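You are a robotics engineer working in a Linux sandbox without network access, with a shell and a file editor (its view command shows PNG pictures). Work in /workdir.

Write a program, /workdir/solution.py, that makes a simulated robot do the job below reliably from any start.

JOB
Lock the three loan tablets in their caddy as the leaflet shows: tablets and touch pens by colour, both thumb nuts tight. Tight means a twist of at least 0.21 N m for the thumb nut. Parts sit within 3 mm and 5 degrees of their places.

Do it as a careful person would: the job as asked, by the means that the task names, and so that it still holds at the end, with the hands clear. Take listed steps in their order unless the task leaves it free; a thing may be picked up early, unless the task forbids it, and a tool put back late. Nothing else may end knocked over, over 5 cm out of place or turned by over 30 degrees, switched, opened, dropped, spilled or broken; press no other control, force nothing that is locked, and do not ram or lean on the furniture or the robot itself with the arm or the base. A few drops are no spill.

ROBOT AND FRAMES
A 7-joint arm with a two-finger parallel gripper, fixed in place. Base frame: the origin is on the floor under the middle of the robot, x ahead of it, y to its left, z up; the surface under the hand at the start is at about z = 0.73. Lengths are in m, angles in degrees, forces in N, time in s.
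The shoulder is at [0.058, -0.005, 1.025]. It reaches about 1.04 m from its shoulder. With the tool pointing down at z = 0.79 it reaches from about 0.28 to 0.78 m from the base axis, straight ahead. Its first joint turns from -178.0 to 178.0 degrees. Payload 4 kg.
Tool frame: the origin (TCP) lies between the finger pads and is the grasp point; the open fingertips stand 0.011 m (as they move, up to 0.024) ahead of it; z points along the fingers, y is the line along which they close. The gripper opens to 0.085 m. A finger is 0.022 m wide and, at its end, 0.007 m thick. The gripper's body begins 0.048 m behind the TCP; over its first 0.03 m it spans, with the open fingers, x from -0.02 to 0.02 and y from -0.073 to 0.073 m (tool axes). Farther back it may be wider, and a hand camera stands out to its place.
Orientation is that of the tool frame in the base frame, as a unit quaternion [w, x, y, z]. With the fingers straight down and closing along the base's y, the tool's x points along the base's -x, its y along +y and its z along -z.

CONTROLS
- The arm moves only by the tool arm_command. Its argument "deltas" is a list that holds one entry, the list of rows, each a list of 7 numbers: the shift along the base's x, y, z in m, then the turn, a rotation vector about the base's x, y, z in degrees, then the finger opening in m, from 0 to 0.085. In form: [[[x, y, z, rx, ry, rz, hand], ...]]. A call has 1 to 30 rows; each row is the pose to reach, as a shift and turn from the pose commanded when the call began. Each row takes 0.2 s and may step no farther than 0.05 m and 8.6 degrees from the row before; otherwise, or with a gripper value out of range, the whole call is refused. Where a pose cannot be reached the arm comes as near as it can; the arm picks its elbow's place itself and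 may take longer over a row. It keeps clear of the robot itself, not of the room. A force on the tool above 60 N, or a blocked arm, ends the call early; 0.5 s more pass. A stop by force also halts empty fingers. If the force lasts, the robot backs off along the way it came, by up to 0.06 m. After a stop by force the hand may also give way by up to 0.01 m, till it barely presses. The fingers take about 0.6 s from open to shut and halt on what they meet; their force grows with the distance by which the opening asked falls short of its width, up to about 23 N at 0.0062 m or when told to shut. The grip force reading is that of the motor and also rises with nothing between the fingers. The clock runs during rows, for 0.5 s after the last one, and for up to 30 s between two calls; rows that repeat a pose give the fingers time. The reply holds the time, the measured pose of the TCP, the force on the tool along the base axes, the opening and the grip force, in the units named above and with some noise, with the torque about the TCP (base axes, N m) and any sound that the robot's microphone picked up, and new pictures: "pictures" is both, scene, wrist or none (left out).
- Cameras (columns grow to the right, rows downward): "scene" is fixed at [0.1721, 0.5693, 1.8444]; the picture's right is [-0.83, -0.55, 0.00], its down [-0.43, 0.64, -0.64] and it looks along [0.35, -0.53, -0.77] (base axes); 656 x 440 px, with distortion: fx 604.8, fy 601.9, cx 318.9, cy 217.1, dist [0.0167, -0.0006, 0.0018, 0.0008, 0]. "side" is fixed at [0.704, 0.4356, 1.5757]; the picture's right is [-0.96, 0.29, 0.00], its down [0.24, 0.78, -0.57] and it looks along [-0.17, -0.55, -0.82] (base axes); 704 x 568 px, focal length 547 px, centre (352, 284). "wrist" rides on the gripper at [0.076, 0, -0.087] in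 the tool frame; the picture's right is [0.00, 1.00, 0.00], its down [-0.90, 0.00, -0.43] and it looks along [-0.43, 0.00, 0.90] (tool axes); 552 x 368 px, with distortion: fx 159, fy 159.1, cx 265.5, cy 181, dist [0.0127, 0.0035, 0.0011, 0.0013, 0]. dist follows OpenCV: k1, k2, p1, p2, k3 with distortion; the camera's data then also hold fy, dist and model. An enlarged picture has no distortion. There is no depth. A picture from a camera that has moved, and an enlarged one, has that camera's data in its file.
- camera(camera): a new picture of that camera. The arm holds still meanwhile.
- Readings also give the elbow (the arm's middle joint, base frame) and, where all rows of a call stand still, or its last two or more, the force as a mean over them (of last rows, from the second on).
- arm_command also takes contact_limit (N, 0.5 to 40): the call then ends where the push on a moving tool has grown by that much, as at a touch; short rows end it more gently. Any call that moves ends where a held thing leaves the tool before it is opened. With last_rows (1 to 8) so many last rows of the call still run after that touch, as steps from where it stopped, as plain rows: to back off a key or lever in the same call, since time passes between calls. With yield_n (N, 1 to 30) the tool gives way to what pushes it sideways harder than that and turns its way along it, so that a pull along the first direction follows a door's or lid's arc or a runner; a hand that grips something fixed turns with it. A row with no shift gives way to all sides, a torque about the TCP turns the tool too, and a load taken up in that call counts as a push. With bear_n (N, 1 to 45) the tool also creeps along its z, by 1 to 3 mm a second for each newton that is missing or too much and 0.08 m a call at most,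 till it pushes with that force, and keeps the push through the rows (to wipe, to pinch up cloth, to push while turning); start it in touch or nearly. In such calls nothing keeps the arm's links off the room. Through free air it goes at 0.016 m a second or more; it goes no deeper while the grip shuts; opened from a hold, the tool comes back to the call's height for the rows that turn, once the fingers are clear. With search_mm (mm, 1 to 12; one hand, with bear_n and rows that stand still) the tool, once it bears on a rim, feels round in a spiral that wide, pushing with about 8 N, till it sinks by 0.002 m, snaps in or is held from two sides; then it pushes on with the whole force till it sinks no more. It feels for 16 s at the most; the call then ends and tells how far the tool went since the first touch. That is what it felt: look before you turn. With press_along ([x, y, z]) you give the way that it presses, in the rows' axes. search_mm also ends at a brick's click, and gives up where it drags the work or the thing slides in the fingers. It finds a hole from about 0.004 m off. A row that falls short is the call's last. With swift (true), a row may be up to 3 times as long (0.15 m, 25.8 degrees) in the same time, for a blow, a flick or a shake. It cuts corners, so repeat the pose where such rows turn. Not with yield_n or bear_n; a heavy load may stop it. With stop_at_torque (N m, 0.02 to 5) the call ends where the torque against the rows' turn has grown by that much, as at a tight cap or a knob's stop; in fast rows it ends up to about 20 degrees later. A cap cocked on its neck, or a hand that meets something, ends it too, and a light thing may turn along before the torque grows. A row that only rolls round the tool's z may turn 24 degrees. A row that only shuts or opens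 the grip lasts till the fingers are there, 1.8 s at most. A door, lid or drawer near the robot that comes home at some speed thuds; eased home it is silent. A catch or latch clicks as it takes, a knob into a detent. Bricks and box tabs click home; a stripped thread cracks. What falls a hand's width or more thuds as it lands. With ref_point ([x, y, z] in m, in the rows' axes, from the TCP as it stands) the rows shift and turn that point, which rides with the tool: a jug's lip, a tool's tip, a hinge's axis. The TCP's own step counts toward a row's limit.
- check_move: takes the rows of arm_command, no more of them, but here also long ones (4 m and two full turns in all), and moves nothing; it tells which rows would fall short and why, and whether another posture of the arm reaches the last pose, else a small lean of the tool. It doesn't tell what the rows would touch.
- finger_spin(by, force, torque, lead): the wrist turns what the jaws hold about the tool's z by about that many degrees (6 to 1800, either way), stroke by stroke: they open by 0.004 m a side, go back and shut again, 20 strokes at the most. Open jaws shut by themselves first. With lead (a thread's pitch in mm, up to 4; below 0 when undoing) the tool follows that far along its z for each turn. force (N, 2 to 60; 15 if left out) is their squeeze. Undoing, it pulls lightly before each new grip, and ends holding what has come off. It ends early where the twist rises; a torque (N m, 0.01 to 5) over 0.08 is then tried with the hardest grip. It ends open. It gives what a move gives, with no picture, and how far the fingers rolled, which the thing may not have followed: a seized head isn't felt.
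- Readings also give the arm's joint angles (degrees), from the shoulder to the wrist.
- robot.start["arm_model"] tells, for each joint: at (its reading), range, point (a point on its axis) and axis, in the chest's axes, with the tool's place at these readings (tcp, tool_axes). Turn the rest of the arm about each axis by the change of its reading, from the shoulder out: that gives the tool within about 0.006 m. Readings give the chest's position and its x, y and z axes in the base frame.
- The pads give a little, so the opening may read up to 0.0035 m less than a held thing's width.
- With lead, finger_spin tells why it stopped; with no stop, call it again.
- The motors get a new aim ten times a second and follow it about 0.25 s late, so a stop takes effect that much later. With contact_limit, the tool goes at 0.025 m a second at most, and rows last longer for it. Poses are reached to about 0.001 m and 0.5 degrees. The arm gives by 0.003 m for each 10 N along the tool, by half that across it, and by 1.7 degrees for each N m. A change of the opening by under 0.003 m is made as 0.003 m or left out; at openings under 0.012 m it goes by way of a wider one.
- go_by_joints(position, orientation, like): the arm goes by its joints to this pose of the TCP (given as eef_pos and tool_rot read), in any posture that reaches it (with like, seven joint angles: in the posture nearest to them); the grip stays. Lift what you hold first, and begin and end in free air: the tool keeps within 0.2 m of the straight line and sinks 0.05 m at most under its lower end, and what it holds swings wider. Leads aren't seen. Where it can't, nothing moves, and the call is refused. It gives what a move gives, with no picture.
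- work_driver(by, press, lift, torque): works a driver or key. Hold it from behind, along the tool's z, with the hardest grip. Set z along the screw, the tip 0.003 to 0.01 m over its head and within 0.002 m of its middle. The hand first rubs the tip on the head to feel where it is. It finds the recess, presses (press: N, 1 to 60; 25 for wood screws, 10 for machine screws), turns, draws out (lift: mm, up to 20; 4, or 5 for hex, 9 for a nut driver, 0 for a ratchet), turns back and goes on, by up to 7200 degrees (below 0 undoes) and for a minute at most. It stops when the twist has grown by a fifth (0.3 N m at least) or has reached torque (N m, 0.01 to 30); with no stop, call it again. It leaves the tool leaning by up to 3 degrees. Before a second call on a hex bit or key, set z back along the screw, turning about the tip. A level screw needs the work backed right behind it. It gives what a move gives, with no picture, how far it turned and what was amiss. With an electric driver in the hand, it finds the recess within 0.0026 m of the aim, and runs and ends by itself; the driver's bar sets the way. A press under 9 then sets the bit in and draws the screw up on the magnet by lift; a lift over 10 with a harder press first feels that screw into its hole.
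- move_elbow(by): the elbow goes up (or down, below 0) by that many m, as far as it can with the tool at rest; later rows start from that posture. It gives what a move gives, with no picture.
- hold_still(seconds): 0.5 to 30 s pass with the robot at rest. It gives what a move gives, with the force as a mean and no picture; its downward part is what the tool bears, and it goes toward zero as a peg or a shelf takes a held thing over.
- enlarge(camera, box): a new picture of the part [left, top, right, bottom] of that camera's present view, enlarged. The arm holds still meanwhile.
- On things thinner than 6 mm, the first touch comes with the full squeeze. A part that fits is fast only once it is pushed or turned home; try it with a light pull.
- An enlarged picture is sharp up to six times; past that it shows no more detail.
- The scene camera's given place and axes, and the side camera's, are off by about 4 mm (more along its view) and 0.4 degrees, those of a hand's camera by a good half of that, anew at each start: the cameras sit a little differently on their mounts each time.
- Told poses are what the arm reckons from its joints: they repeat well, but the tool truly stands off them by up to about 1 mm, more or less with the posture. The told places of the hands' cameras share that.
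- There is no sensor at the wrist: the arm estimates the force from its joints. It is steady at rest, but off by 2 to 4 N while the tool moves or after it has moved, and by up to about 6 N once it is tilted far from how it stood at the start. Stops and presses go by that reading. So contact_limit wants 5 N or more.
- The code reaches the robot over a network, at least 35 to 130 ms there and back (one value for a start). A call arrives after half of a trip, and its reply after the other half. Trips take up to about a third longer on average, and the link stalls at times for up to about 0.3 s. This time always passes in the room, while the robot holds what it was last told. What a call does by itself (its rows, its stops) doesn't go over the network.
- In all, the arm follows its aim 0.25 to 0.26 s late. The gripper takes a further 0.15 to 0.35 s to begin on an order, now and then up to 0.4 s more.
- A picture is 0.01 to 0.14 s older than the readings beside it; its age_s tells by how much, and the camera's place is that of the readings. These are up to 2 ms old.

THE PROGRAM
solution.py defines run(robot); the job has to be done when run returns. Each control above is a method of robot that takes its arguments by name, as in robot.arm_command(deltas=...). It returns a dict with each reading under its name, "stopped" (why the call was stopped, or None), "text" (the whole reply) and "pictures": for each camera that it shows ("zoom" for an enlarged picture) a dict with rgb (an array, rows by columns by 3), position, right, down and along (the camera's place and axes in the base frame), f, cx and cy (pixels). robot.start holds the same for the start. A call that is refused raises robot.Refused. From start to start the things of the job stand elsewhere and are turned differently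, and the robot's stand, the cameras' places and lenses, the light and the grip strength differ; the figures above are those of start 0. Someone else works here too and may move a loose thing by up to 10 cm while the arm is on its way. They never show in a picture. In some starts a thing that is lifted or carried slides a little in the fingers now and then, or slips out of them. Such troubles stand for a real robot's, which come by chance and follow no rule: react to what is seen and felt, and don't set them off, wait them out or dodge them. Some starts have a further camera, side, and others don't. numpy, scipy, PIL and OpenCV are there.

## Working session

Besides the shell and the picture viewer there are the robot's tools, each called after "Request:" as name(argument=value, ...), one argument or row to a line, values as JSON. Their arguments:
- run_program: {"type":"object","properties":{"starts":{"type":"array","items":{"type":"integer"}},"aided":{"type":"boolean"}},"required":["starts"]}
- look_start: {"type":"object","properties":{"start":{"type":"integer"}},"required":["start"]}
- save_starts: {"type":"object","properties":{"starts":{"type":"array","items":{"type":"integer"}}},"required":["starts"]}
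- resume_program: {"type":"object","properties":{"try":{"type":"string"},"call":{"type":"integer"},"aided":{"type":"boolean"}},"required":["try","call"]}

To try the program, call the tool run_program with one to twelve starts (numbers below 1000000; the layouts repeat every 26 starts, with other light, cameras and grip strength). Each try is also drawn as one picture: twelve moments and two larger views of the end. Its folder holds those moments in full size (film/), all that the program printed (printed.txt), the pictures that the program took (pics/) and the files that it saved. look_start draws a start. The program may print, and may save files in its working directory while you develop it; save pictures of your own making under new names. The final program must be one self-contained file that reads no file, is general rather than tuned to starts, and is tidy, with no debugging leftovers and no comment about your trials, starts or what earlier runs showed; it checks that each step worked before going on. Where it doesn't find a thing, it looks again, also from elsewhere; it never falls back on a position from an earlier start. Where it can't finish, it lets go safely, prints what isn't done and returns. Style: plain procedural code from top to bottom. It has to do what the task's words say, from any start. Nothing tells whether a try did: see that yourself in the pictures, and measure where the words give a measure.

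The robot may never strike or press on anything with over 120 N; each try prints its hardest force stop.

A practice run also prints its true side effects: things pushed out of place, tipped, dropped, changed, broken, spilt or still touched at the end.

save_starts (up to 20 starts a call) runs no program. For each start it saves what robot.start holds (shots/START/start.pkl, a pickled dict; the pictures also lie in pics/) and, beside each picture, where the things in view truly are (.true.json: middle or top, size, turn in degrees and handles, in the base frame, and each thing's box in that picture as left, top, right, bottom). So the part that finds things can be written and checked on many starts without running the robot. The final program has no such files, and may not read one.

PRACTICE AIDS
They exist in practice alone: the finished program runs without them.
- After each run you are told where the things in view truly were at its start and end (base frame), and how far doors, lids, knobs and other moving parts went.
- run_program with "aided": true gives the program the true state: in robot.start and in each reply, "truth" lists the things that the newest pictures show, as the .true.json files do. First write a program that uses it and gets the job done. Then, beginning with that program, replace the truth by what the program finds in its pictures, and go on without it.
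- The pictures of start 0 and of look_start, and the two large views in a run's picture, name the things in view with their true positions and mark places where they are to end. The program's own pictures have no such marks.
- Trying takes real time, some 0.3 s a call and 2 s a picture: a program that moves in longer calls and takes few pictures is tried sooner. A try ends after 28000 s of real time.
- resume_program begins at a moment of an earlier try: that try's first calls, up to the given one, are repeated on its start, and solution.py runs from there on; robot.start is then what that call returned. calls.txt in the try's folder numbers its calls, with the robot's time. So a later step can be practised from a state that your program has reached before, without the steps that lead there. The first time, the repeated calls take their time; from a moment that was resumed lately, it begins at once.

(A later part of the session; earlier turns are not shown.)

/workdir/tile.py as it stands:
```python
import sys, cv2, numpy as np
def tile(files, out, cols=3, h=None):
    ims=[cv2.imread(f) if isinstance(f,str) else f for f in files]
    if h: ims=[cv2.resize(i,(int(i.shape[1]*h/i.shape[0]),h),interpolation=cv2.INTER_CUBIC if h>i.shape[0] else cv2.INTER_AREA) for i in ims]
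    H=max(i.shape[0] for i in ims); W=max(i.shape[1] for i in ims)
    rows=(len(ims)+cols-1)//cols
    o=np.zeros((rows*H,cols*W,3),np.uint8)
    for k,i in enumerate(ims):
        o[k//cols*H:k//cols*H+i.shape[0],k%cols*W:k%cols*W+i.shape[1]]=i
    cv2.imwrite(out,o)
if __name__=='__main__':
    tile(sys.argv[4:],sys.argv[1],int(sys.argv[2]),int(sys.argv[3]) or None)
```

Request:
run_program(
  starts=[0,1,2,4,5,6,7,8,9,11,12,13],
  aided=true,
)

```text
start 0: the program ran to its end; ended at 399 s after 177 calls; force stops 0; side effects: none; picture: runs/038_start0/film.png
truly, at the start (base frame, m): caddy base middle [0.627, -0.327, 0.815], turned -90.0 degrees; loan tablet middle [0.605, -0.017, 0.803], turned -90.0 degrees; loan tablet middle [0.605, 0.015, 0.803], turned -90.0 degrees; loan tablet middle [0.605, 0.048, 0.803], turned -90.0 degrees; divider middle [0.605, 0.08, 0.776], turned -90.0 degrees; divider middle [0.605, 0.107, 0.776], turned -90.0 degrees; divider middle [0.605, 0.134, 0.776], turned -90.0 degrees; divider middle [0.605, 0.161, 0.776], turned -90.0 degrees; touch pen middle [0.63, 0.22, 0.789], turned -90.0 degrees; touch pen middle [0.67, 0.22, 0.789], turned -90.0 degrees; touch pen middle [0.71, 0.22, 0.789], turned -90.0 degrees; lock bar middle [0.652, -0.162, 0.736], turned 9.0 degrees; spacer sleeve middle [0.744, 0.222, 0.748], turned 137.0 degrees; spacer sleeve middle [0.739, 0.18, 0.748], turned -32.0 degrees; thumb nut middle [0.429, -0.193, 0.737], turned 105.0 degrees; thumb nut middle [0.445, -0.104, 0.737], turned -85.0 degrees
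truly, at the end (base frame, m): caddy base middle [0.627, -0.327, 0.815], turned -90.0 degrees; loan tablet middle [0.605, -0.017, 0.803], turned -90.0 degrees; loan tablet middle [0.605, 0.015, 0.803], turned -90.0 degrees; loan tablet middle [0.605, 0.048, 0.803], turned -90.0 degrees; divider middle [0.605, 0.102, 0.76], turned 77.0 degrees; divider middle [0.641, -0.347, 0.778], turned -90.0 degrees; divider middle [0.641, -0.267, 0.778], turned -90.0 degrees; divider middle [0.641, -0.388, 0.779], turned -90.0 degrees; touch pen middle [0.63, 0.22, 0.789], turned -90.0 degrees; touch pen middle [0.67, 0.22, 0.789], turned -90.0 degrees; touch pen middle [0.71, 0.22, 0.789], turned -90.0 degrees; lock bar middle [0.652, -0.162, 0.736], turned 9.0 degrees; spacer sleeve middle [0.744, 0.222, 0.748], turned 137.0 degrees; spacer sleeve middle [0.739, 0.18, 0.748], turned -32.0 degrees; thumb nut middle [0.429, -0.193, 0.737], turned 105.0 degrees; thumb nut middle [0.445, -0.104, 0.737], turned -85.0 degrees
divider: the arm was stopped on its way (stopped in row 6: the held thing left the tool; the commanded pose is now the measured one)
divider: it was not found
divider: it was not found
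divider: it was not found
divider: it was not found
divider: it was not found
divider: it was not found
Traceback (most recent call last):
  File "solution.py", line 1503, in run
    try: _run(Spy(robot))
         ~~~~^^^^^^^^^^^^
  File "solution.py", line 1540, in _run
    for part in order[:k]: install(part)
                           ~~~~~~~^^^^^^
  File "solution.py", line 1439, in outer
    r = inner(*a, **k)
  File "solution.py", line 1333, in install
    raise Setback(f"{name_of(part)}: {trouble or 'it does not stay upright'}")
<run_path>.Setback: divider: it was not found

start 1: the program ran to its end; ended at 350 s after 148 calls; force stops 0; side effects: none; picture: runs/038_start1/film.png
truly, at the start (base frame, m): caddy base middle [0.621, -0.505, 0.815], turned -97.0 degrees; loan tablet middle [0.605, -0.217, 0.803], turned -90.0 degrees; loan tablet middle [0.605, -0.185, 0.803], turned -90.0 degrees; loan tablet middle [0.605, -0.152, 0.803], turned -90.0 degrees; divider middle [0.605, -0.12, 0.776], turned -90.0 degrees; divider middle [0.605, -0.093, 0.776], turned -90.0 degrees; divider middle [0.605, -0.066, 0.776], turned -90.0 degrees; divider middle [0.605, -0.039, 0.776], turned -90.0 degrees; touch pen middle [0.63, 0.02, 0.789], turned -90.0 degrees; touch pen middle [0.67, 0.02, 0.789], turned -90.0 degrees; touch pen middle [0.71, 0.02, 0.789], turned -90.0 degrees; lock bar middle [0.6, -0.359, 0.736], turned 0.0 degrees; spacer sleeve middle [0.755, -0.121, 0.748], turned -16.0 degrees; spacer sleeve middle [0.397, -0.068, 0.748], turned 136.0 degrees; thumb nut middle [0.339, -0.388, 0.737], turned -131.0 degrees; thumb nut middle [0.519, -0.293, 0.737], turned -78.0 degrees
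truly, at the end (base frame, m): caddy base middle [0.621, -0.505, 0.815], turned -97.0 degrees; loan tablet middle [0.605, -0.217, 0.803], turned -90.0 degrees; loan tablet middle [0.605, -0.185, 0.803], turned -90.0 degrees; loan tablet middle [0.605, -0.152, 0.803], turned -90.0 degrees; divider middle [0.605, -0.12, 0.776], turned -90.0 degrees; divider middle [0.605, -0.093, 0.776], turned -90.0 degrees; divider middle [0.593, -0.047, 0.76], turned 50.0 degrees; divider middle [0.628, -0.567, 0.778], turned -97.0 degrees; touch pen middle [0.63, 0.02, 0.789], turned -90.0 degrees; touch pen middle [0.67, 0.02, 0.789], turned -90.0 degrees; touch pen middle [0.711, 0.024, 0.789], turned -79.0 degrees; lock bar middle [0.6, -0.359, 0.736], turned 0.0 degrees; spacer sleeve middle [0.755, -0.121, 0.748], turned -16.0 degrees; spacer sleeve middle [0.396, -0.069, 0.748], turned 150.0 degrees; thumb nut middle [0.314, -0.355, 0.737], turned -166.0 degrees; thumb nut middle [0.519, -0.293, 0.737], turned -78.0 degrees
DROP divider 1 h 186 views 16 home [  0. 118.] at [-11.9 136.1  29.8] yaw 140 tilt 90
DROP teal touch pen 8 h 37 views 22 home [104.8 204. ] at [105.9 207.4  58.8] yaw 11 tilt 6
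DROP sleeve 10 h 34 views 38 home [-208.5  114.6] at [-208.9  113.7   17.8] yaw -120 tilt 0
DROP thumb nut 13 h 34 views 44 home [-265.9 -205. ] at [-290.2 -172.5    6.8] yaw -76 tilt 180

start 2: the program ran to its end; ended at 513 s after 221 calls; force stops 0; side effects: none; picture: runs/038_start2/film.png
truly, at the start (base frame, m): caddy base middle [0.606, -0.114, 0.815], turned -88.0 degrees; loan tablet middle [0.605, 0.183, 0.803], turned -90.0 degrees; loan tablet middle [0.605, 0.215, 0.803], turned -90.0 degrees; loan tablet middle [0.605, 0.248, 0.803], turned -90.0 degrees; divider middle [0.605, 0.28, 0.776], turned -90.0 degrees; divider middle [0.605, 0.307, 0.776], turned -90.0 degrees; divider middle [0.605, 0.334, 0.776], turned -90.0 degrees; divider middle [0.605, 0.361, 0.776], turned -90.0 degrees; touch pen middle [0.63, 0.42, 0.789], turned -90.0 degrees; touch pen middle [0.67, 0.42, 0.789], turned -90.0 degrees; touch pen middle [0.71, 0.42, 0.789], turned -90.0 degrees; lock bar middle [0.659, 0.066, 0.736], turned 172.0 degrees; spacer sleeve middle [0.565, 0.413, 0.748], turned -84.0 degrees; spacer sleeve middle [0.463, 0.388, 0.748], turned 166.0 degrees; thumb nut middle [0.302, 0.068, 0.737], turned 4.0 degrees; thumb nut middle [0.433, 0.052, 0.737], turned -160.0 degrees
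truly, at the end (base frame, m): caddy base middle [0.606, -0.114, 0.815], turned -88.0 degrees; loan tablet middle [0.605, 0.183, 0.803], turned -90.0 degrees; loan tablet middle [0.605, 0.215, 0.803], turned -90.0 degrees; loan tablet middle [0.603, 0.248, 0.803], turned -90.0 degrees; divider middle [0.619, -0.094, 0.778], turned -88.0 degrees; divider middle [0.62, -0.134, 0.778], turned -88.0 degrees; divider middle [0.617, -0.054, 0.778], turned -88.0 degrees; divider middle [0.622, -0.174, 0.778], turned -88.0 degrees; touch pen middle [0.63, 0.42, 0.789], turned -90.0 degrees; touch pen middle [0.67, 0.42, 0.789], turned -90.0 degrees; touch pen middle [0.705, 0.415, 0.791], turned -94.0 degrees; lock bar middle [0.659, 0.066, 0.736], turned 172.0 degrees; spacer sleeve middle [0.587, 0.406, 0.738], turned -116.0 degrees; spacer sleeve middle [0.463, 0.388, 0.748], turned 166.0 degrees; thumb nut middle [0.302, 0.068, 0.737], turned 4.0 degrees; thumb nut middle [0.432, 0.052, 0.737], turned -155.0 degrees
DROP pink tablet 4 h 37 views 30 home [ 0.  32.4] at [-3.1 32.3 72.5] yaw -0 tilt 0
DROP teal touch pen 8 h 127 views 36 home [104.6 203.8] at [ 99.3 199.   60.5] yaw -4 tilt 9
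DROP sleeve 10 h 190 views 51 home [-40.7 197.7] at [-18.7 190.4   7.5] yaw -26 tilt 90
DROP thumb nut 13 h 42 views 57 home [-172.7 -162.9] at [-174.7 -163.2    6.5] yaw -65 tilt 0

start 4: the program ran to its end; ended at 346 s after 159 calls; force stops 0; side effects: none; picture: runs/038_start4/film.png
truly, at the start (base frame, m): caddy base middle [0.62, -0.118, 0.815], turned -88.0 degrees; loan tablet middle [0.605, 0.183, 0.803], turned -90.0 degrees; loan tablet middle [0.605, 0.215, 0.803], turned -90.0 degrees; loan tablet middle [0.605, 0.248, 0.803], turned -90.0 degrees; divider middle [0.605, 0.28, 0.776], turned -90.0 degrees; divider middle [0.605, 0.307, 0.776], turned -90.0 degrees; divider middle [0.605, 0.334, 0.776], turned -90.0 degrees; divider middle [0.605, 0.361, 0.776], turned -90.0 degrees; touch pen middle [0.63, 0.42, 0.789], turned -90.0 degrees; touch pen middle [0.67, 0.42, 0.789], turned -90.0 degrees; touch pen middle [0.71, 0.42, 0.789], turned -90.0 degrees; lock bar middle [0.612, 0.034, 0.736], turned 2.0 degrees; spacer sleeve middle [0.502, 0.077, 0.748], turned 164.0 degrees; spacer sleeve middle [0.55, 0.087, 0.748], turned 37.0 degrees; thumb nut middle [0.45, 0.079, 0.737], turned -114.0 degrees; thumb nut middle [0.437, 0.026, 0.737], turned 175.0 degrees
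truly, at the end (base frame, m): caddy base middle [0.62, -0.118, 0.815], turned -88.0 degrees; loan tablet middle [0.605, 0.183, 0.803], turned -90.0 degrees; loan tablet middle [0.605, 0.215, 0.803], turned -90.0 degrees; loan tablet middle [0.605, 0.248, 0.803], turned -90.0 degrees; divider middle [0.605, 0.28, 0.776], turned -90.0 degrees; divider middle [0.61, 0.329, 0.76], turned -33.0 degrees; divider middle [0.633, -0.058, 0.778], turned -89.0 degrees; divider middle [0.635, -0.178, 0.778], turned -89.0 degrees; touch pen middle [0.63, 0.42, 0.789], turned -90.0 degrees; touch pen middle [0.666, 0.417, 0.789], turned -101.0 degrees; touch pen middle [0.71, 0.42, 0.789], turned -90.0 degrees; lock bar middle [0.612, 0.034, 0.736], turned 2.0 degrees; spacer sleeve middle [0.502, 0.077, 0.748], turned 164.0 degrees; spacer sleeve middle [0.55, 0.087, 0.748], turned 41.0 degrees; thumb nut middle [0.435, 0.11, 0.737], turned -97.0 degrees; thumb nut middle [0.437, 0.026, 0.737], turned 175.0 degrees
DROP divider 2 h 51 views 20 home [-0.1 91.6] at [  3.9 114.2  29.9] yaw 57 tilt 90
DROP pink touch pen 7 h 36 views 26 home [ 63.7 205. ] at [ 59.3 202.6  58.9] yaw -11 tilt 7
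DROP sleeve 10 h 191 views 36 home [ -54.4 -129.4] at [ -54.6 -128.1   17.9] yaw 131 tilt 0
DROP thumb nut 13 h 35 views 42 home [-154.4 -137.9] at [-169.7 -105.9    6.9] yaw -7 tilt 0

start 5: the program ran to its end; ended at 665 s after 293 calls; force stops 0; side effects: none; picture: runs/038_start5/film.png
truly, at the start (base frame, m): caddy base middle [0.67, -0.181, 0.815], turned -96.0 degrees; loan tablet middle [0.655, 0.133, 0.803], turned -90.0 degrees; loan tablet middle [0.655, 0.165, 0.803], turned -90.0 degrees; loan tablet middle [0.655, 0.198, 0.803], turned -90.0 degrees; divider middle [0.655, 0.23, 0.776], turned -90.0 degrees; divider middle [0.655, 0.257, 0.776], turned -90.0 degrees; divider middle [0.655, 0.284, 0.776], turned -90.0 degrees; divider middle [0.655, 0.311, 0.776], turned -90.0 degrees; touch pen middle [0.68, 0.37, 0.789], turned -90.0 degrees; touch pen middle [0.72, 0.37, 0.789], turned -90.0 degrees; touch pen middle [0.76, 0.37, 0.789], turned -90.0 degrees; lock bar middle [0.634, -0.015, 0.736], turned 6.0 degrees; spacer sleeve middle [0.419, 0.176, 0.748], turned 153.0 degrees; spacer sleeve middle [0.469, 0.157, 0.748], turned 76.0 degrees; thumb nut middle [0.542, 0.07, 0.737], turned -138.0 degrees; thumb nut middle [0.616, 0.091, 0.737], turned -73.0 degrees
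truly, at the end (base frame, m): caddy base middle [0.67, -0.18, 0.815], turned -96.0 degrees; loan tablet middle [0.685, -0.181, 0.805], turned -96.0 degrees; loan tablet middle [0.655, 0.166, 0.803], turned -90.0 degrees; loan tablet middle [0.688, -0.141, 0.805], turned -96.0 degrees; divider middle [0.686, -0.162, 0.778], turned -96.0 degrees; divider middle [0.682, -0.201, 0.778], turned -96.0 degrees; divider middle [0.69, -0.122, 0.778], turned -96.0 degrees; divider middle [0.678, -0.241, 0.778], turned -96.0 degrees; touch pen middle [0.682, 0.372, 0.789], turned -101.0 degrees; touch pen middle [0.72, 0.37, 0.789], turned -90.0 degrees; touch pen middle [0.76, 0.37, 0.789], turned -90.0 degrees; lock bar middle [0.634, -0.015, 0.736], turned 6.0 degrees; spacer sleeve middle [0.419, 0.175, 0.748], turned 127.0 degrees; spacer sleeve middle [0.469, 0.157, 0.748], turned 76.0 degrees; thumb nut middle [0.542, 0.07, 0.737], turned -138.0 degrees; thumb nut middle [0.616, 0.091, 0.737], turned -73.0 degrees
divider: it was not found
divider: it was not found
divider: it was not found
DROP yellow tablet 6 h 35 views 52 home [-0.  -0.3] at [ 0.  -1.4 73.3] yaw -0 tilt 0
DROP yellow touch pen 9 h 38 views 58 home [ 25.4 203.7] at [ 27.3 205.6  59.3] yaw -11 tilt 3
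DROP sleeve 10 h 113 views 69 home [-236.6    9.8] at [-235.9    8.9   18.3] yaw -143 tilt 0
thumb nut the arm fell short of its pose
^^^^^^^
  File "solution.py", line 640, in move
    raise Setback("the arm fell short of its pose")
<run_path>.Setback: the arm fell short of its pose

During handling of the above exception, another exception occurred:

Traceback (most recent call last):
  File "solution.py", line 1503, in run
    try: _run(Spy(robot))
         ~~~~^^^^^^^^^^^^
  File "solution.py", line 1547, in _run
    print(name_of(part), e); world.held = None; recover(part)
                                                ~~~~~~~^^^^^^
  File "solution.py", line 1290, in recover
    move(raised(world.aim, max(0, min(0.05, CLEAR - apply(world.aim, body())[:, 2].min()))), 0.005)
    ~~~~^^^^^^^^^^^^^^^^^^^^^^^^^^^^^^^^^^^^^^^^^^^^^^^^^^^^^^^^^^^^^^^^^^^^^^^^^^^^^^^^^^^^^^^^^^^
  File "solution.py", line 640, in move
    raise Setback("the arm fell short of its pose")
<run_path>.Setback: the arm fell short of its pose

start 6: the program ran to its end; ended at 391 s after 161 calls; force stops 0; side effects: none; picture: runs/038_start6/film.png
truly, at the start (base frame, m): caddy base middle [0.565, -0.172, 0.815], turned -92.0 degrees; loan tablet middle [0.605, 0.133, 0.803], turned -90.0 degrees; loan tablet middle [0.605, 0.165, 0.803], turned -90.0 degrees; loan tablet middle [0.605, 0.198, 0.803], turned -90.0 degrees; divider middle [0.605, 0.23, 0.776], turned -90.0 degrees; divider middle [0.605, 0.257, 0.776], turned -90.0 degrees; divider middle [0.605, 0.284, 0.776], turned -90.0 degrees; divider middle [0.605, 0.311, 0.776], turned -90.0 degrees; touch pen middle [0.63, 0.37, 0.789], turned -90.0 degrees; touch pen middle [0.67, 0.37, 0.789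], turned -90.0 degrees; touch pen middle [0.71, 0.37, 0.789], turned -90.0 degrees; lock bar middle [0.654, 0.028, 0.736], turned -20.0 degrees; spacer sleeve middle [0.743, 0.212, 0.748], turned 162.0 degrees; spacer sleeve middle [0.377, 0.19, 0.748], turned -103.0 degrees; thumb nut middle [0.418, 0.105, 0.737], turned -11.0 degrees; thumb nut middle [0.467, -0.011, 0.737], turned -33.0 degrees
truly, at the end (base frame, m): caddy base middle [0.565, -0.172, 0.815], turned -92.0 degrees; loan tablet middle [0.605, 0.133, 0.803], turned -90.0 degrees; loan tablet middle [0.605, 0.165, 0.803], turned -90.0 degrees; loan tablet middle [0.605, 0.198, 0.803], turned -90.0 degrees; divider middle [0.605, 0.23, 0.776], turned -90.0 degrees; divider middle [0.605, 0.257, 0.776], turned -90.0 degrees; divider middle [0.581, 0.31, 0.76], turned 101.0 degrees; divider middle [0.577, -0.233, 0.778], turned -92.0 degrees; touch pen middle [0.63, 0.37, 0.789], turned -90.0 degrees; touch pen middle [0.67, 0.37, 0.789], turned -101.0 degrees; touch pen middle [0.71, 0.37, 0.789], turned -90.0 degrees; lock bar middle [0.654, 0.028, 0.736], turned -20.0 degrees; spacer sleeve middle [0.743, 0.212, 0.748], turned 162.0 degrees; spacer sleeve middle [0.377, 0.19, 0.748], turned -103.0 degrees; thumb nut middle [0.418, 0.105, 0.737], turned -4.0 degrees; thumb nut middle [0.467, -0.011, 0.737], turned -33.0 degrees
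DROP divider 1 h 186 views 17 home [ -0.3 118.9] at [-24.3 143.5  29.8] yaw -169 tilt 90
DROP pink touch pen 7 h 42 views 23 home [ 64.7 204.1] at [ 64.8 203.4  58.8] yaw -11 tilt 0
sleeve there is no room or reach to grip it
DROP thumb nut 13 h 64 views 44 home [-188.   -60.9] at [-187.7  -61.2    6.8] yaw 86 tilt 0

start 7: the program ran to its end; ended at 514 s after 223 calls; force stops 0; side effects: none; picture: runs/038_start7/film.png
truly, at the start (base frame, m): caddy base middle [0.706, 0.265, 0.815], turned -36.0 degrees; loan tablet middle [0.511, 0.486, 0.803], turned -45.0 degrees; loan tablet middle [0.488, 0.509, 0.803], turned -45.0 degrees; loan tablet middle [0.465, 0.532, 0.803], turned -45.0 degrees; divider middle [0.442, 0.555, 0.776], turned -45.0 degrees; divider middle [0.423, 0.574, 0.776], turned -45.0 degrees; divider middle [0.404, 0.593, 0.776], turned -45.0 degrees; divider middle [0.385, 0.612, 0.776], turned -45.0 degrees; touch pen middle [0.361, 0.672, 0.789], turned -45.0 degrees; touch pen middle [0.389, 0.7, 0.789], turned -45.0 degrees; touch pen middle [0.417, 0.728, 0.789], turned -45.0 degrees; lock bar middle [0.616, 0.415, 0.736], turned 38.0 degrees; spacer sleeve middle [0.377, 0.435, 0.748], turned -61.0 degrees; spacer sleeve middle [0.413, 0.388, 0.748], turned 16.0 degrees; thumb nut middle [0.535, 0.167, 0.737], turned -76.0 degrees; thumb nut middle [0.461, 0.319, 0.737], turned -165.0 degrees
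truly, at the end (base frame, m): caddy base middle [0.705, 0.263, 0.815], turned -36.0 degrees; loan tablet middle [0.511, 0.486, 0.803], turned -45.0 degrees; loan tablet middle [0.488, 0.509, 0.803], turned -45.0 degrees; loan tablet middle [0.464, 0.531, 0.803], turned -45.0 degrees; divider middle [0.697, 0.286, 0.778], turned -36.0 degrees; divider middle [0.729, 0.263, 0.778], turned -36.0 degrees; divider middle [0.664, 0.31, 0.778], turned -36.0 degrees; divider middle [0.761, 0.239, 0.778], turned -36.0 degrees; touch pen middle [0.364, 0.669, 0.789], turned 34.0 degrees; touch pen middle [0.389, 0.7, 0.789], turned -45.0 degrees; touch pen middle [0.417, 0.728, 0.789], turned -45.0 degrees; lock bar middle [0.616, 0.415, 0.736], turned 38.0 degrees; spacer sleeve middle [0.377, 0.435, 0.748], turned -61.0 degrees; spacer sleeve middle [0.413, 0.389, 0.748], turned 33.0 degrees; thumb nut middle [0.535, 0.167, 0.737], turned -76.0 degrees; thumb nut middle [0.46, 0.32, 0.737], turned -165.0 degrees
DROP pink tablet 4 h 35 views 34 home [ 0.  32.5] at [-1.4 31.2 73. ] yaw -0 tilt 0
DROP yellow touch pen 9 h 179 views 40 home [ 24.9 204.1] at [ 25.6 199.5  59. ] yaw 79 tilt 6
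DROP sleeve 10 h 34 views 50 home [-138.8  -33. ] at [-137.9  -33.    18. ] yaw 78 tilt 0
DROP thumb nut 13 h 36 views 56 home [-154.3 -115.7] at [-153.5 -115.1    7. ] yaw -120 tilt 0

start 8: the program ran to its end; ended at 215 s after 99 calls; force stops 0; side effects: none; picture: runs/038_start8/film.png
truly, at the start (base frame, m): caddy base middle [0.649, -0.213, 0.815], turned -86.0 degrees; loan tablet middle [0.655, 0.083, 0.803], turned -90.0 degrees; loan tablet middle [0.655, 0.115, 0.803], turned -90.0 degrees; loan tablet middle [0.655, 0.148, 0.803], turned -90.0 degrees; divider middle [0.655, 0.18, 0.776], turned -90.0 degrees; divider middle [0.655, 0.207, 0.776], turned -90.0 degrees; divider middle [0.655, 0.234, 0.776], turned -90.0 degrees; divider middle [0.655, 0.261, 0.776], turned -90.0 degrees; touch pen middle [0.68, 0.32, 0.789], turned -90.0 degrees; touch pen middle [0.72, 0.32, 0.789], turned -90.0 degrees; touch pen middle [0.76, 0.32, 0.789], turned -90.0 degrees; lock bar middle [0.627, -0.049, 0.736], turned -6.0 degrees; spacer sleeve middle [0.452, 0.151, 0.748], turned -150.0 degrees; spacer sleeve middle [0.549, 0.311, 0.748], turned -166.0 degrees; thumb nut middle [0.538, 0.037, 0.737], turned 14.0 degrees; thumb nut middle [0.59, 0.031, 0.737], turned -87.0 degrees
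truly, at the end (base frame, m): caddy base middle [0.649, -0.213, 0.815], turned -86.0 degrees; loan tablet middle [0.655, 0.083, 0.803], turned -90.0 degrees; loan tablet middle [0.655, 0.115, 0.803], turned -90.0 degrees; loan tablet middle [0.655, 0.148, 0.803], turned -90.0 degrees; divider middle [0.655, 0.18, 0.776], turned -90.0 degrees; divider middle [0.655, 0.207, 0.776], turned -90.0 degrees; divider middle [0.655, 0.234, 0.777], turned -90.0 degrees; divider middle [0.655, 0.277, 0.77], turned -90.0 degrees; touch pen middle [0.684, 0.325, 0.789], turned -79.0 degrees; touch pen middle [0.716, 0.404, 0.737], turned 178.0 degrees; touch pen middle [0.76, 0.32, 0.789], turned -90.0 degrees; lock bar middle [0.627, -0.049, 0.736], turned -6.0 degrees; spacer sleeve middle [0.452, 0.151, 0.748], turned -150.0 degrees; spacer sleeve middle [0.548, 0.31, 0.748], turned 158.0 degrees; thumb nut middle [0.538, 0.037, 0.737], turned 14.0 degrees; thumb nut middle [0.59, 0.031, 0.737], turned -87.0 degrees
DROP divider 0 h 35 views 10 home [  0.3 145.8] at [ -0.3 161.1  38.7] yaw -0 tilt 76
DROP pink touch pen 7 h 127 views 16 home [ 64.7 215.8] at [ 60.7 288.1   6.7] yaw -92 tilt 90
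DROP sleeve 10 h 182 views 26 home [-105.9  195.2] at [-107.3  194.2   17.7] yaw -112 tilt 0
thumb nut the arm fell short of its pose

start 9: the program ran to its end; ended at 354 s after 160 calls; force stops 0; side effects: none; picture: runs/038_start9/film.png
truly, at the start (base frame, m): caddy base middle [0.649, -0.155, 0.815], turned -92.0 degrees; loan tablet middle [0.655, 0.133, 0.803], turned -90.0 degrees; loan tablet middle [0.655, 0.165, 0.803], turned -90.0 degrees; loan tablet middle [0.655, 0.198, 0.803], turned -90.0 degrees; divider middle [0.655, 0.23, 0.776], turned -90.0 degrees; divider middle [0.655, 0.257, 0.776], turned -90.0 degrees; divider middle [0.655, 0.284, 0.776], turned -90.0 degrees; divider middle [0.655, 0.311, 0.776], turned -90.0 degrees; touch pen middle [0.68, 0.37, 0.789], turned -90.0 degrees; touch pen middle [0.72, 0.37, 0.789], turned -90.0 degrees; touch pen middle [0.76, 0.37, 0.789], turned -90.0 degrees; lock bar middle [0.632, 0.019, 0.736], turned 0.0 degrees; spacer sleeve middle [0.609, 0.338, 0.748], turned 140.0 degrees; spacer sleeve middle [0.457, 0.168, 0.748], turned -69.0 degrees; thumb nut middle [0.465, -0.013, 0.737], turned 20.0 degrees; thumb nut middle [0.516, 0.071, 0.737], turned -84.0 degrees
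truly, at the end (base frame, m): caddy base middle [0.649, -0.155, 0.815], turned -92.0 degrees; loan tablet middle [0.655, 0.133, 0.803], turned -90.0 degrees; loan tablet middle [0.655, 0.165, 0.803], turned -90.0 degrees; loan tablet middle [0.655, 0.198, 0.803], turned -90.0 degrees; divider middle [0.655, 0.23, 0.776], turned -90.0 degrees; divider middle [0.612, 0.278, 0.76], turned -178.0 degrees; divider middle [0.665, -0.096, 0.778], turned -92.0 degrees; divider middle [0.661, -0.216, 0.778], turned -92.0 degrees; touch pen middle [0.68, 0.37, 0.789], turned -90.0 degrees; touch pen middle [0.72, 0.37, 0.789], turned -90.0 degrees; touch pen middle [0.761, 0.374, 0.789], turned -97.0 degrees; lock bar middle [0.632, 0.019, 0.736], turned 0.0 degrees; spacer sleeve middle [0.609, 0.338, 0.748], turned 143.0 degrees; spacer sleeve middle [0.457, 0.168, 0.748], turned -69.0 degrees; thumb nut middle [0.466, 0.035, 0.737], turned -18.0 degrees; thumb nut middle [0.516, 0.071, 0.737], turned -84.0 degrees
DROP divider 2 h 187 views 20 home [-0.2 92.3] at [-43.4 113.   30.1] yaw -88 tilt 90
DROP teal touch pen 8 h 35 views 26 home [104.5 204.6] at [105.6 208.9  59.1] yaw -7 tilt 5
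DROP sleeve 10 h 34 views 38 home [-46.3 173.1] at [-46.4 173.   18.1] yaw -127 tilt 0
DROP thumb nut 13 h 37 views 44 home [-191.4 -177.9] at [-189.7 -129.9    7.1] yaw 72 tilt 180

start 11: the program ran to its end; ended at 466 s after 204 calls; force stops 0; side effects: none; picture: runs/038_start11/film.png
truly, at the start (base frame, m): caddy base middle [0.557, -0.118, 0.815], turned -97.0 degrees; loan tablet middle [0.605, 0.183, 0.803], turned -90.0 degrees; loan tablet middle [0.605, 0.215, 0.803], turned -90.0 degrees; loan tablet middle [0.605, 0.248, 0.803], turned -90.0 degrees; divider middle [0.605, 0.28, 0.776], turned -90.0 degrees; divider middle [0.605, 0.307, 0.776], turned -90.0 degrees; divider middle [0.605, 0.334, 0.776], turned -90.0 degrees; divider middle [0.605, 0.361, 0.776], turned -90.0 degrees; touch pen middle [0.63, 0.42, 0.789], turned -90.0 degrees; touch pen middle [0.67, 0.42, 0.789], turned -90.0 degrees; touch pen middle [0.71, 0.42, 0.789], turned -90.0 degrees; lock bar middle [0.537, 0.037, 0.736], turned 3.0 degrees; spacer sleeve middle [0.365, -0.049, 0.748], turned -28.0 degrees; spacer sleeve middle [0.441, 0.336, 0.748], turned -55.0 degrees; thumb nut middle [0.357, 0.034, 0.737], turned -124.0 degrees; thumb nut middle [0.673, 0.058, 0.737], turned 5.0 degrees
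truly, at the end (base frame, m): caddy base middle [0.557, -0.118, 0.815], turned -97.0 degrees; loan tablet middle [0.605, 0.183, 0.803], turned -90.0 degrees; loan tablet middle [0.605, 0.215, 0.803], turned -90.0 degrees; loan tablet middle [0.605, 0.248, 0.803], turned -90.0 degrees; divider middle [0.605, 0.305, 0.76], turned 90.0 degrees; divider middle [0.568, -0.141, 0.779], turned -97.0 degrees; divider middle [0.578, -0.061, 0.778], turned -97.0 degrees; divider middle [0.563, -0.18, 0.778], turned -97.0 degrees; touch pen middle [0.631, 0.418, 0.789], turned -124.0 degrees; touch pen middle [0.67, 0.42, 0.789], turned -90.0 degrees; touch pen middle [0.71, 0.42, 0.789], turned -90.0 degrees; lock bar middle [0.537, 0.037, 0.736], turned 3.0 degrees; spacer sleeve middle [0.365, -0.048, 0.748], turned -46.0 degrees; spacer sleeve middle [0.441, 0.336, 0.748], turned -55.0 degrees; thumb nut middle [0.357, 0.034, 0.737], turned -124.0 degrees; thumb nut middle [0.683, 0.096, 0.737], turned -42.0 degrees
DROP divider 3 h 35 views 25 home [ 0.3 64.8] at [-0.7 89.  29.2] yaw -180 tilt 90
DROP yellow touch pen 9 h 186 views 31 home [ 24.6 204.1] at [ 25.1 202.1  58.2] yaw -34 tilt 3
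sleeve the arm fell short of its pose
DROP thumb nut 13 h 52 views 51 home [  68.4 -157.3] at [  77.8 -119.8    6.2] yaw 48 tilt 180

start 12: the program ran to its end; ended at 550 s after 233 calls; force stops 0; side effects: caddy tablet teal is still touched; picture: runs/038_start12/film.png
truly, at the start (base frame, m): caddy base middle [0.529, -0.148, 0.815], turned -92.0 degrees; loan tablet middle [0.605, 0.133, 0.803], turned -90.0 degrees; loan tablet middle [0.605, 0.165, 0.803], turned -90.0 degrees; loan tablet middle [0.605, 0.198, 0.803], turned -90.0 degrees; divider middle [0.605, 0.23, 0.776], turned -90.0 degrees; divider middle [0.605, 0.257, 0.776], turned -90.0 degrees; divider middle [0.605, 0.284, 0.776], turned -90.0 degrees; divider middle [0.605, 0.311, 0.776], turned -90.0 degrees; touch pen middle [0.63, 0.37, 0.789], turned -90.0 degrees; touch pen middle [0.67, 0.37, 0.789], turned -90.0 degrees; touch pen middle [0.71, 0.37, 0.789], turned -90.0 degrees; lock bar middle [0.527, 0.004, 0.736], turned -2.0 degrees; spacer sleeve middle [0.416, 0.306, 0.748], turned 99.0 degrees; spacer sleeve middle [0.724, 0.011, 0.748], turned -133.0 degrees; thumb nut middle [0.352, -0.005, 0.737], turned -142.0 degrees; thumb nut middle [0.576, 0.074, 0.737], turned 155.0 degrees
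truly, at the end (base frame, m): caddy base middle [0.529, -0.148, 0.815], turned -92.0 degrees; loan tablet middle [0.607, 0.134, 0.803], turned -90.0 degrees; loan tablet middle [0.605, 0.165, 0.803], turned -90.0 degrees; loan tablet middle [0.544, -0.108, 0.805], turned -92.0 degrees; divider middle [0.544, -0.128, 0.778], turned -92.0 degrees; divider middle [0.542, -0.168, 0.778], turned -92.0 degrees; divider middle [0.546, -0.088, 0.778], turned -92.0 degrees; divider middle [0.54, -0.208, 0.778], turned -92.0 degrees; touch pen middle [0.63, 0.37, 0.789], turned -90.0 degrees; touch pen middle [0.663, 0.363, 0.793], turned -101.0 degrees; touch pen middle [0.71, 0.37, 0.789], turned -90.0 degrees; lock bar middle [0.527, 0.004, 0.736], turned -2.0 degrees; spacer sleeve middle [0.416, 0.306, 0.748], turned 99.0 degrees; spacer sleeve middle [0.722, 0.01, 0.748], turned -128.0 degrees; thumb nut middle [0.352, -0.005, 0.737], turned -142.0 degrees; thumb nut middle [0.576, 0.074, 0.737], turned 155.0 degrees
DROP teal tablet 5 h 35 views 35 home [ -0.  -32.6] at [  1.6 -32.6  72.4] yaw 0 tilt 0
DROP pink touch pen 7 h 94 views 41 home [ 64.8 204.1] at [ 57.5 197.4  62.4] yaw -11 tilt 13
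DROP sleeve 10 h 188 views 57 home [ 118.8 -154.5] at [ 116.6 -155.6   17.4] yaw -38 tilt 0
thumb nut the arm fell short of its pose
^^^^^^^
  File "solution.py", line 640, in move
    raise Setback("the arm fell short of its pose")
<run_path>.Setback: the arm fell short of its pose

During handling of the above exception, another exception occurred:

Traceback (most recent call last):
  File "solution.py", line 1503, in run
    try: _run(Spy(robot))
         ~~~~^^^^^^^^^^^^
  File "solution.py", line 1547, in _run
    print(name_of(part), e); world.held = None; recover(part)
                                                ~~~~~~~^^^^^^
  File "solution.py", line 1290, in recover
    move(raised(world.aim, max(0, min(0.05, CLEAR - apply(world.aim, body())[:, 2].min()))), 0.005)
    ~~~~^^^^^^^^^^^^^^^^^^^^^^^^^^^^^^^^^^^^^^^^^^^^^^^^^^^^^^^^^^^^^^^^^^^^^^^^^^^^^^^^^^^^^^^^^^^
  File "solution.py", line 640, in move
    raise Setback("the arm fell short of its pose")
<run_path>.Setback: the arm fell short of its pose

start 13: the program ran to its end; ended at 306 s after 139 calls; force stops 0; side effects: none; picture: runs/038_start13/film.png
truly, at the start (base frame, m): caddy base middle [0.656, -0.109, 0.815], turned -91.0 degrees; loan tablet middle [0.655, 0.183, 0.803], turned -90.0 degrees; loan tablet middle [0.655, 0.215, 0.803], turned -90.0 degrees; loan tablet middle [0.655, 0.248, 0.803], turned -90.0 degrees; divider middle [0.655, 0.28, 0.776], turned -90.0 degrees; divider middle [0.655, 0.307, 0.776], turned -90.0 degrees; divider middle [0.655, 0.334, 0.776], turned -90.0 degrees; divider middle [0.655, 0.361, 0.776], turned -90.0 degrees; touch pen middle [0.68, 0.42, 0.789], turned -90.0 degrees; touch pen middle [0.72, 0.42, 0.789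], turned -90.0 degrees; touch pen middle [0.76, 0.42, 0.789], turned -90.0 degrees; lock bar middle [0.703, 0.034, 0.736], turned 2.0 degrees; spacer sleeve middle [0.605, 0.416, 0.748], turned 63.0 degrees; spacer sleeve middle [0.614, 0.127, 0.748], turned -135.0 degrees; thumb nut middle [0.529, 0.126, 0.737], turned 39.0 degrees; thumb nut middle [0.536, 0.068, 0.737], turned -92.0 degrees
truly, at the end (base frame, m): caddy base middle [0.655, -0.109, 0.815], turned -91.0 degrees; loan tablet middle [0.655, 0.183, 0.803], turned -90.0 degrees; loan tablet middle [0.655, 0.215, 0.803], turned -90.0 degrees; loan tablet middle [0.655, 0.248, 0.803], turned -90.0 degrees; divider middle [0.655, 0.28, 0.776], turned -90.0 degrees; divider middle [0.655, 0.307, 0.776], turned -90.0 degrees; divider middle [0.66, 0.372, 0.761], turned 90.0 degrees; divider middle [0.669, -0.169, 0.778], turned -91.0 degrees; touch pen middle [0.678, 0.422, 0.789], turned -103.0 degrees; touch pen middle [0.72, 0.42, 0.789], turned -90.0 degrees; touch pen middle [0.76, 0.42, 0.789], turned -90.0 degrees; lock bar middle [0.703, 0.034, 0.736], turned 2.0 degrees; spacer sleeve middle [0.608, 0.416, 0.748], turned 49.0 degrees; spacer sleeve middle [0.614, 0.128, 0.748], turned -133.0 degrees; thumb nut middle [0.81, 0.101, 0.745], turned -2.0 degrees; thumb nut middle [0.536, 0.067, 0.737], turned -92.0 degrees
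DROP divider 1 h 187 views 15 home [  0.1 118.2] at [  2.7 139.4  29.8] yaw -177 tilt 90
DROP yellow touch pen 9 h 37 views 21 home [ 24.5 204. ] at [ 22.6 205.4  58.8] yaw -13 tilt 3
DROP sleeve 10 h 37 views 32 home [-50.3 200.3] at [-47.4 199.3  17.8] yaw 139 tilt 0
DROP thumb nut 13 h 80 views 38 home [-125.6  -90.4] at [ 155.  -115.4   14.8] yaw 88 tilt 90
```

```bash
cd /workdir
grep -B7 -m1 "was not found" runs/038_start5/dev.txt | cut -c1-150; for s in 5 8 11 12; do echo == $s; grep -B4 -m1 "fell short" runs/038_start$s/dev.txt | cut -c1-200; done
```

```text
 100.4   slot_in None left 0.2
 100.4    before release TRUE [-0.4  0.1  0.8] tilt 0
 106.0    after release TRUE [-0.2 -1.9  0.8] tilt 2
 108.0    v11 base [-0.2  0.  -0.1  0. ] 0.97
 108.0    v12 divider [-0.4  0.   0.  -0.1] 0.55 TRUE [ 0.4 -2.   0.8] tilt 2
 108.0    v12 divider [-0.1 -0.3  0.  -0.7] 0.27 TRUE [ 0.2 -8.7  0.8] tilt 2
 108.0    v12 divider [ 4.8  4.7  0.  -0. ] 0.37 TRUE [-4.8  0.4  0.8] tilt 2
 108.0 PRINT divider: it was not found
== 5
 639.0 PRINT DROP sleeve 10 h 113 views 69 home [-236.6    9.8] at [-235.9    8.9   18.3] yaw -143 tilt 0
 644.7    v73 thumb nut [0.1 0.6 0.  0. ] 1.00 TRUE [ 0.2 -0.5  0.3] tilt 0
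 644.7   grip (0, 0.0115, 0, 0) 90 15 ease 3.8 cpu 0.1
 654.5    v74 thumb nut [ 0.4 -1.3  0.   0. ] 0.93 TRUE [-0.1  0.9  0.3] tilt 0
 657.7 PRINT thumb nut the arm fell short of its pose
== 8
 170.5 DROPPED call 80
 183.9 PRINT DROP sleeve 10 h 182 views 26 home [-105.9  195.2] at [-107.3  194.2   17.7] yaw -112 tilt 0
 188.8    v30 thumb nut [0.2 0.2 0.  0. ] 1.00 TRUE [-0.7 -0.3 -0.3] tilt 0
 188.8   grip (0, 0.0115, 0, 0) 90 0 ease 3.7 cpu 0.1
 198.6 PRINT thumb nut the arm fell short of its pose
== 11
 379.5    v45 sleeve [ 0.4 -0.3  0.   0. ] 0.99 TRUE [-1.1  0.1 -0.8] tilt 0
 386.2   taken gap 0.0175 hold [0.2 0.  0.6] F 27.1 call 163
 393.2       SLID #165 sleeve ['lift', 'move', 'send2'] z 959 TRUE [  -1.2    0.2 -191.2] tilt 0 [-0.5, 0.8, -1.0] 0.0224
 398.6 DROPPED call 168
 411.6 PRINT sleeve the arm fell short of its pose
== 12
 521.1 DROPPED call 217
 534.3 PRINT DROP sleeve 10 h 188 views 57 home [ 118.8 -154.5] at [ 116.6 -155.6   17.4] yaw -38 tilt 0
 536.2    v61 thumb nut [-0.2 -0.1  0.   0. ] 1.00 TRUE [ 0.4  0.  -0.6] tilt 0
 536.2   grip (0, 0.0115, 0, 0) 15 0 ease 4.0 cpu 0.0
 543.0 PRINT thumb nut the arm fell short of its pose
```

```bash
cd /workdir; export OMP_NUM_THREADS=1 OPENBLAS_NUM_THREADS=1; python3 lv.py 38:5/12 1 500; tail -4 runs/038_start5/calls.txt | cut -c1-400; ls runs/038_start5; sed -n '/^def _view/,/^spy/p' dev.py | head -3; grep -A12 -m1 "was not found" runs/038_start5/dev.txt | cut -c1-150
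```

```text
290 657.7 s arm_command
291 658.9 s arm_command
292 663.3 s arm_command
293 664.9 s arm_command
calls.txt
dev.txt
film
film.png
log.pkl
pics
printed.txt
solution.py
def _view(v, box):
    v.n = len(LOG); v.rgb = world.pic['rgb']
    stack = [f.name for f in traceback.extract_stack() if f.name not in ('outer', '_view', 'take_view', 'base_view', 'run', '<genexpr>', '<module>')]
 108.0 PRINT divider: it was not found
 124.7    v13 divider [ 0.  -3.2  0.   0.1] 0.38 TRUE [ -0.2 -24.6  -0.2] tilt 0
 124.7    v13 divider [ 0.3 -2.5  0.   0.1] 0.48 TRUE [ -0.5 -32.3  -0.2] tilt 0
 124.7    v13 divider [1.3 3.8 0.  0.1] 0.40 TRUE [ -1.5 -24.7  -0.2] tilt 0
 133.6    v14 base [-0.   0.1  0.  -0. ] 0.98
 133.6    v15 divider [-0.3  0.2  0.  -0. ] 0.51 TRUE [ 0.3 -2.2  0.8] tilt 2
 133.6    v15 divider [-0.  -0.4  0.  -0.4] 0.21 TRUE [ 0.1 -8.6  0.8] tilt 2
 133.6    v15 divider [-0.3  4.6  0.   0. ] 0.72 TRUE [0.4 0.3 0.8] tilt 2
 133.6 INSTALL divider None [ 0. 60.] call 56
 142.1    v16 divider [ 0.2 -0.2  0.   0.1] 1.00 TRUE [-0.  -0.9 -0.2] tilt 0
 142.1   grip (32, 0.026, -0.018, -7) 0 0 ease 3.1 cpu 0.6
 147.5    v17 divider [-0.   0.   0.  -0.2] 0.63 TRUE [-0.  -0.9 -0.2] tilt 0
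 154.5   taken gap 0.0052 hold [-0.3  0.   0.4] F 24.5 call 65
```

View /workdir/pics/t.png

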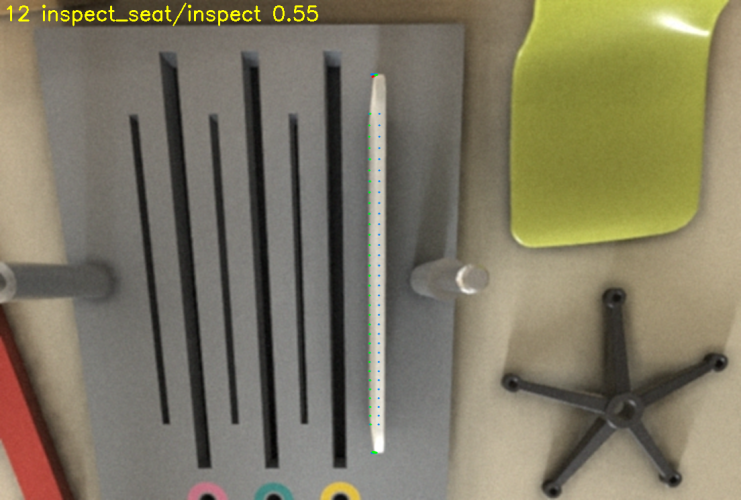

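```bash
cd /workdir; ls runs/038_start12/film | tail -4; python3 tile.py pics/t.png 2 440 $(ls runs/038_start12/film/* | tail -1) $(ls runs/038_start5/film/* | tail -1)
```

```text
08_291s.png
09_364s.png
10_456s.png
11_550s.png
```

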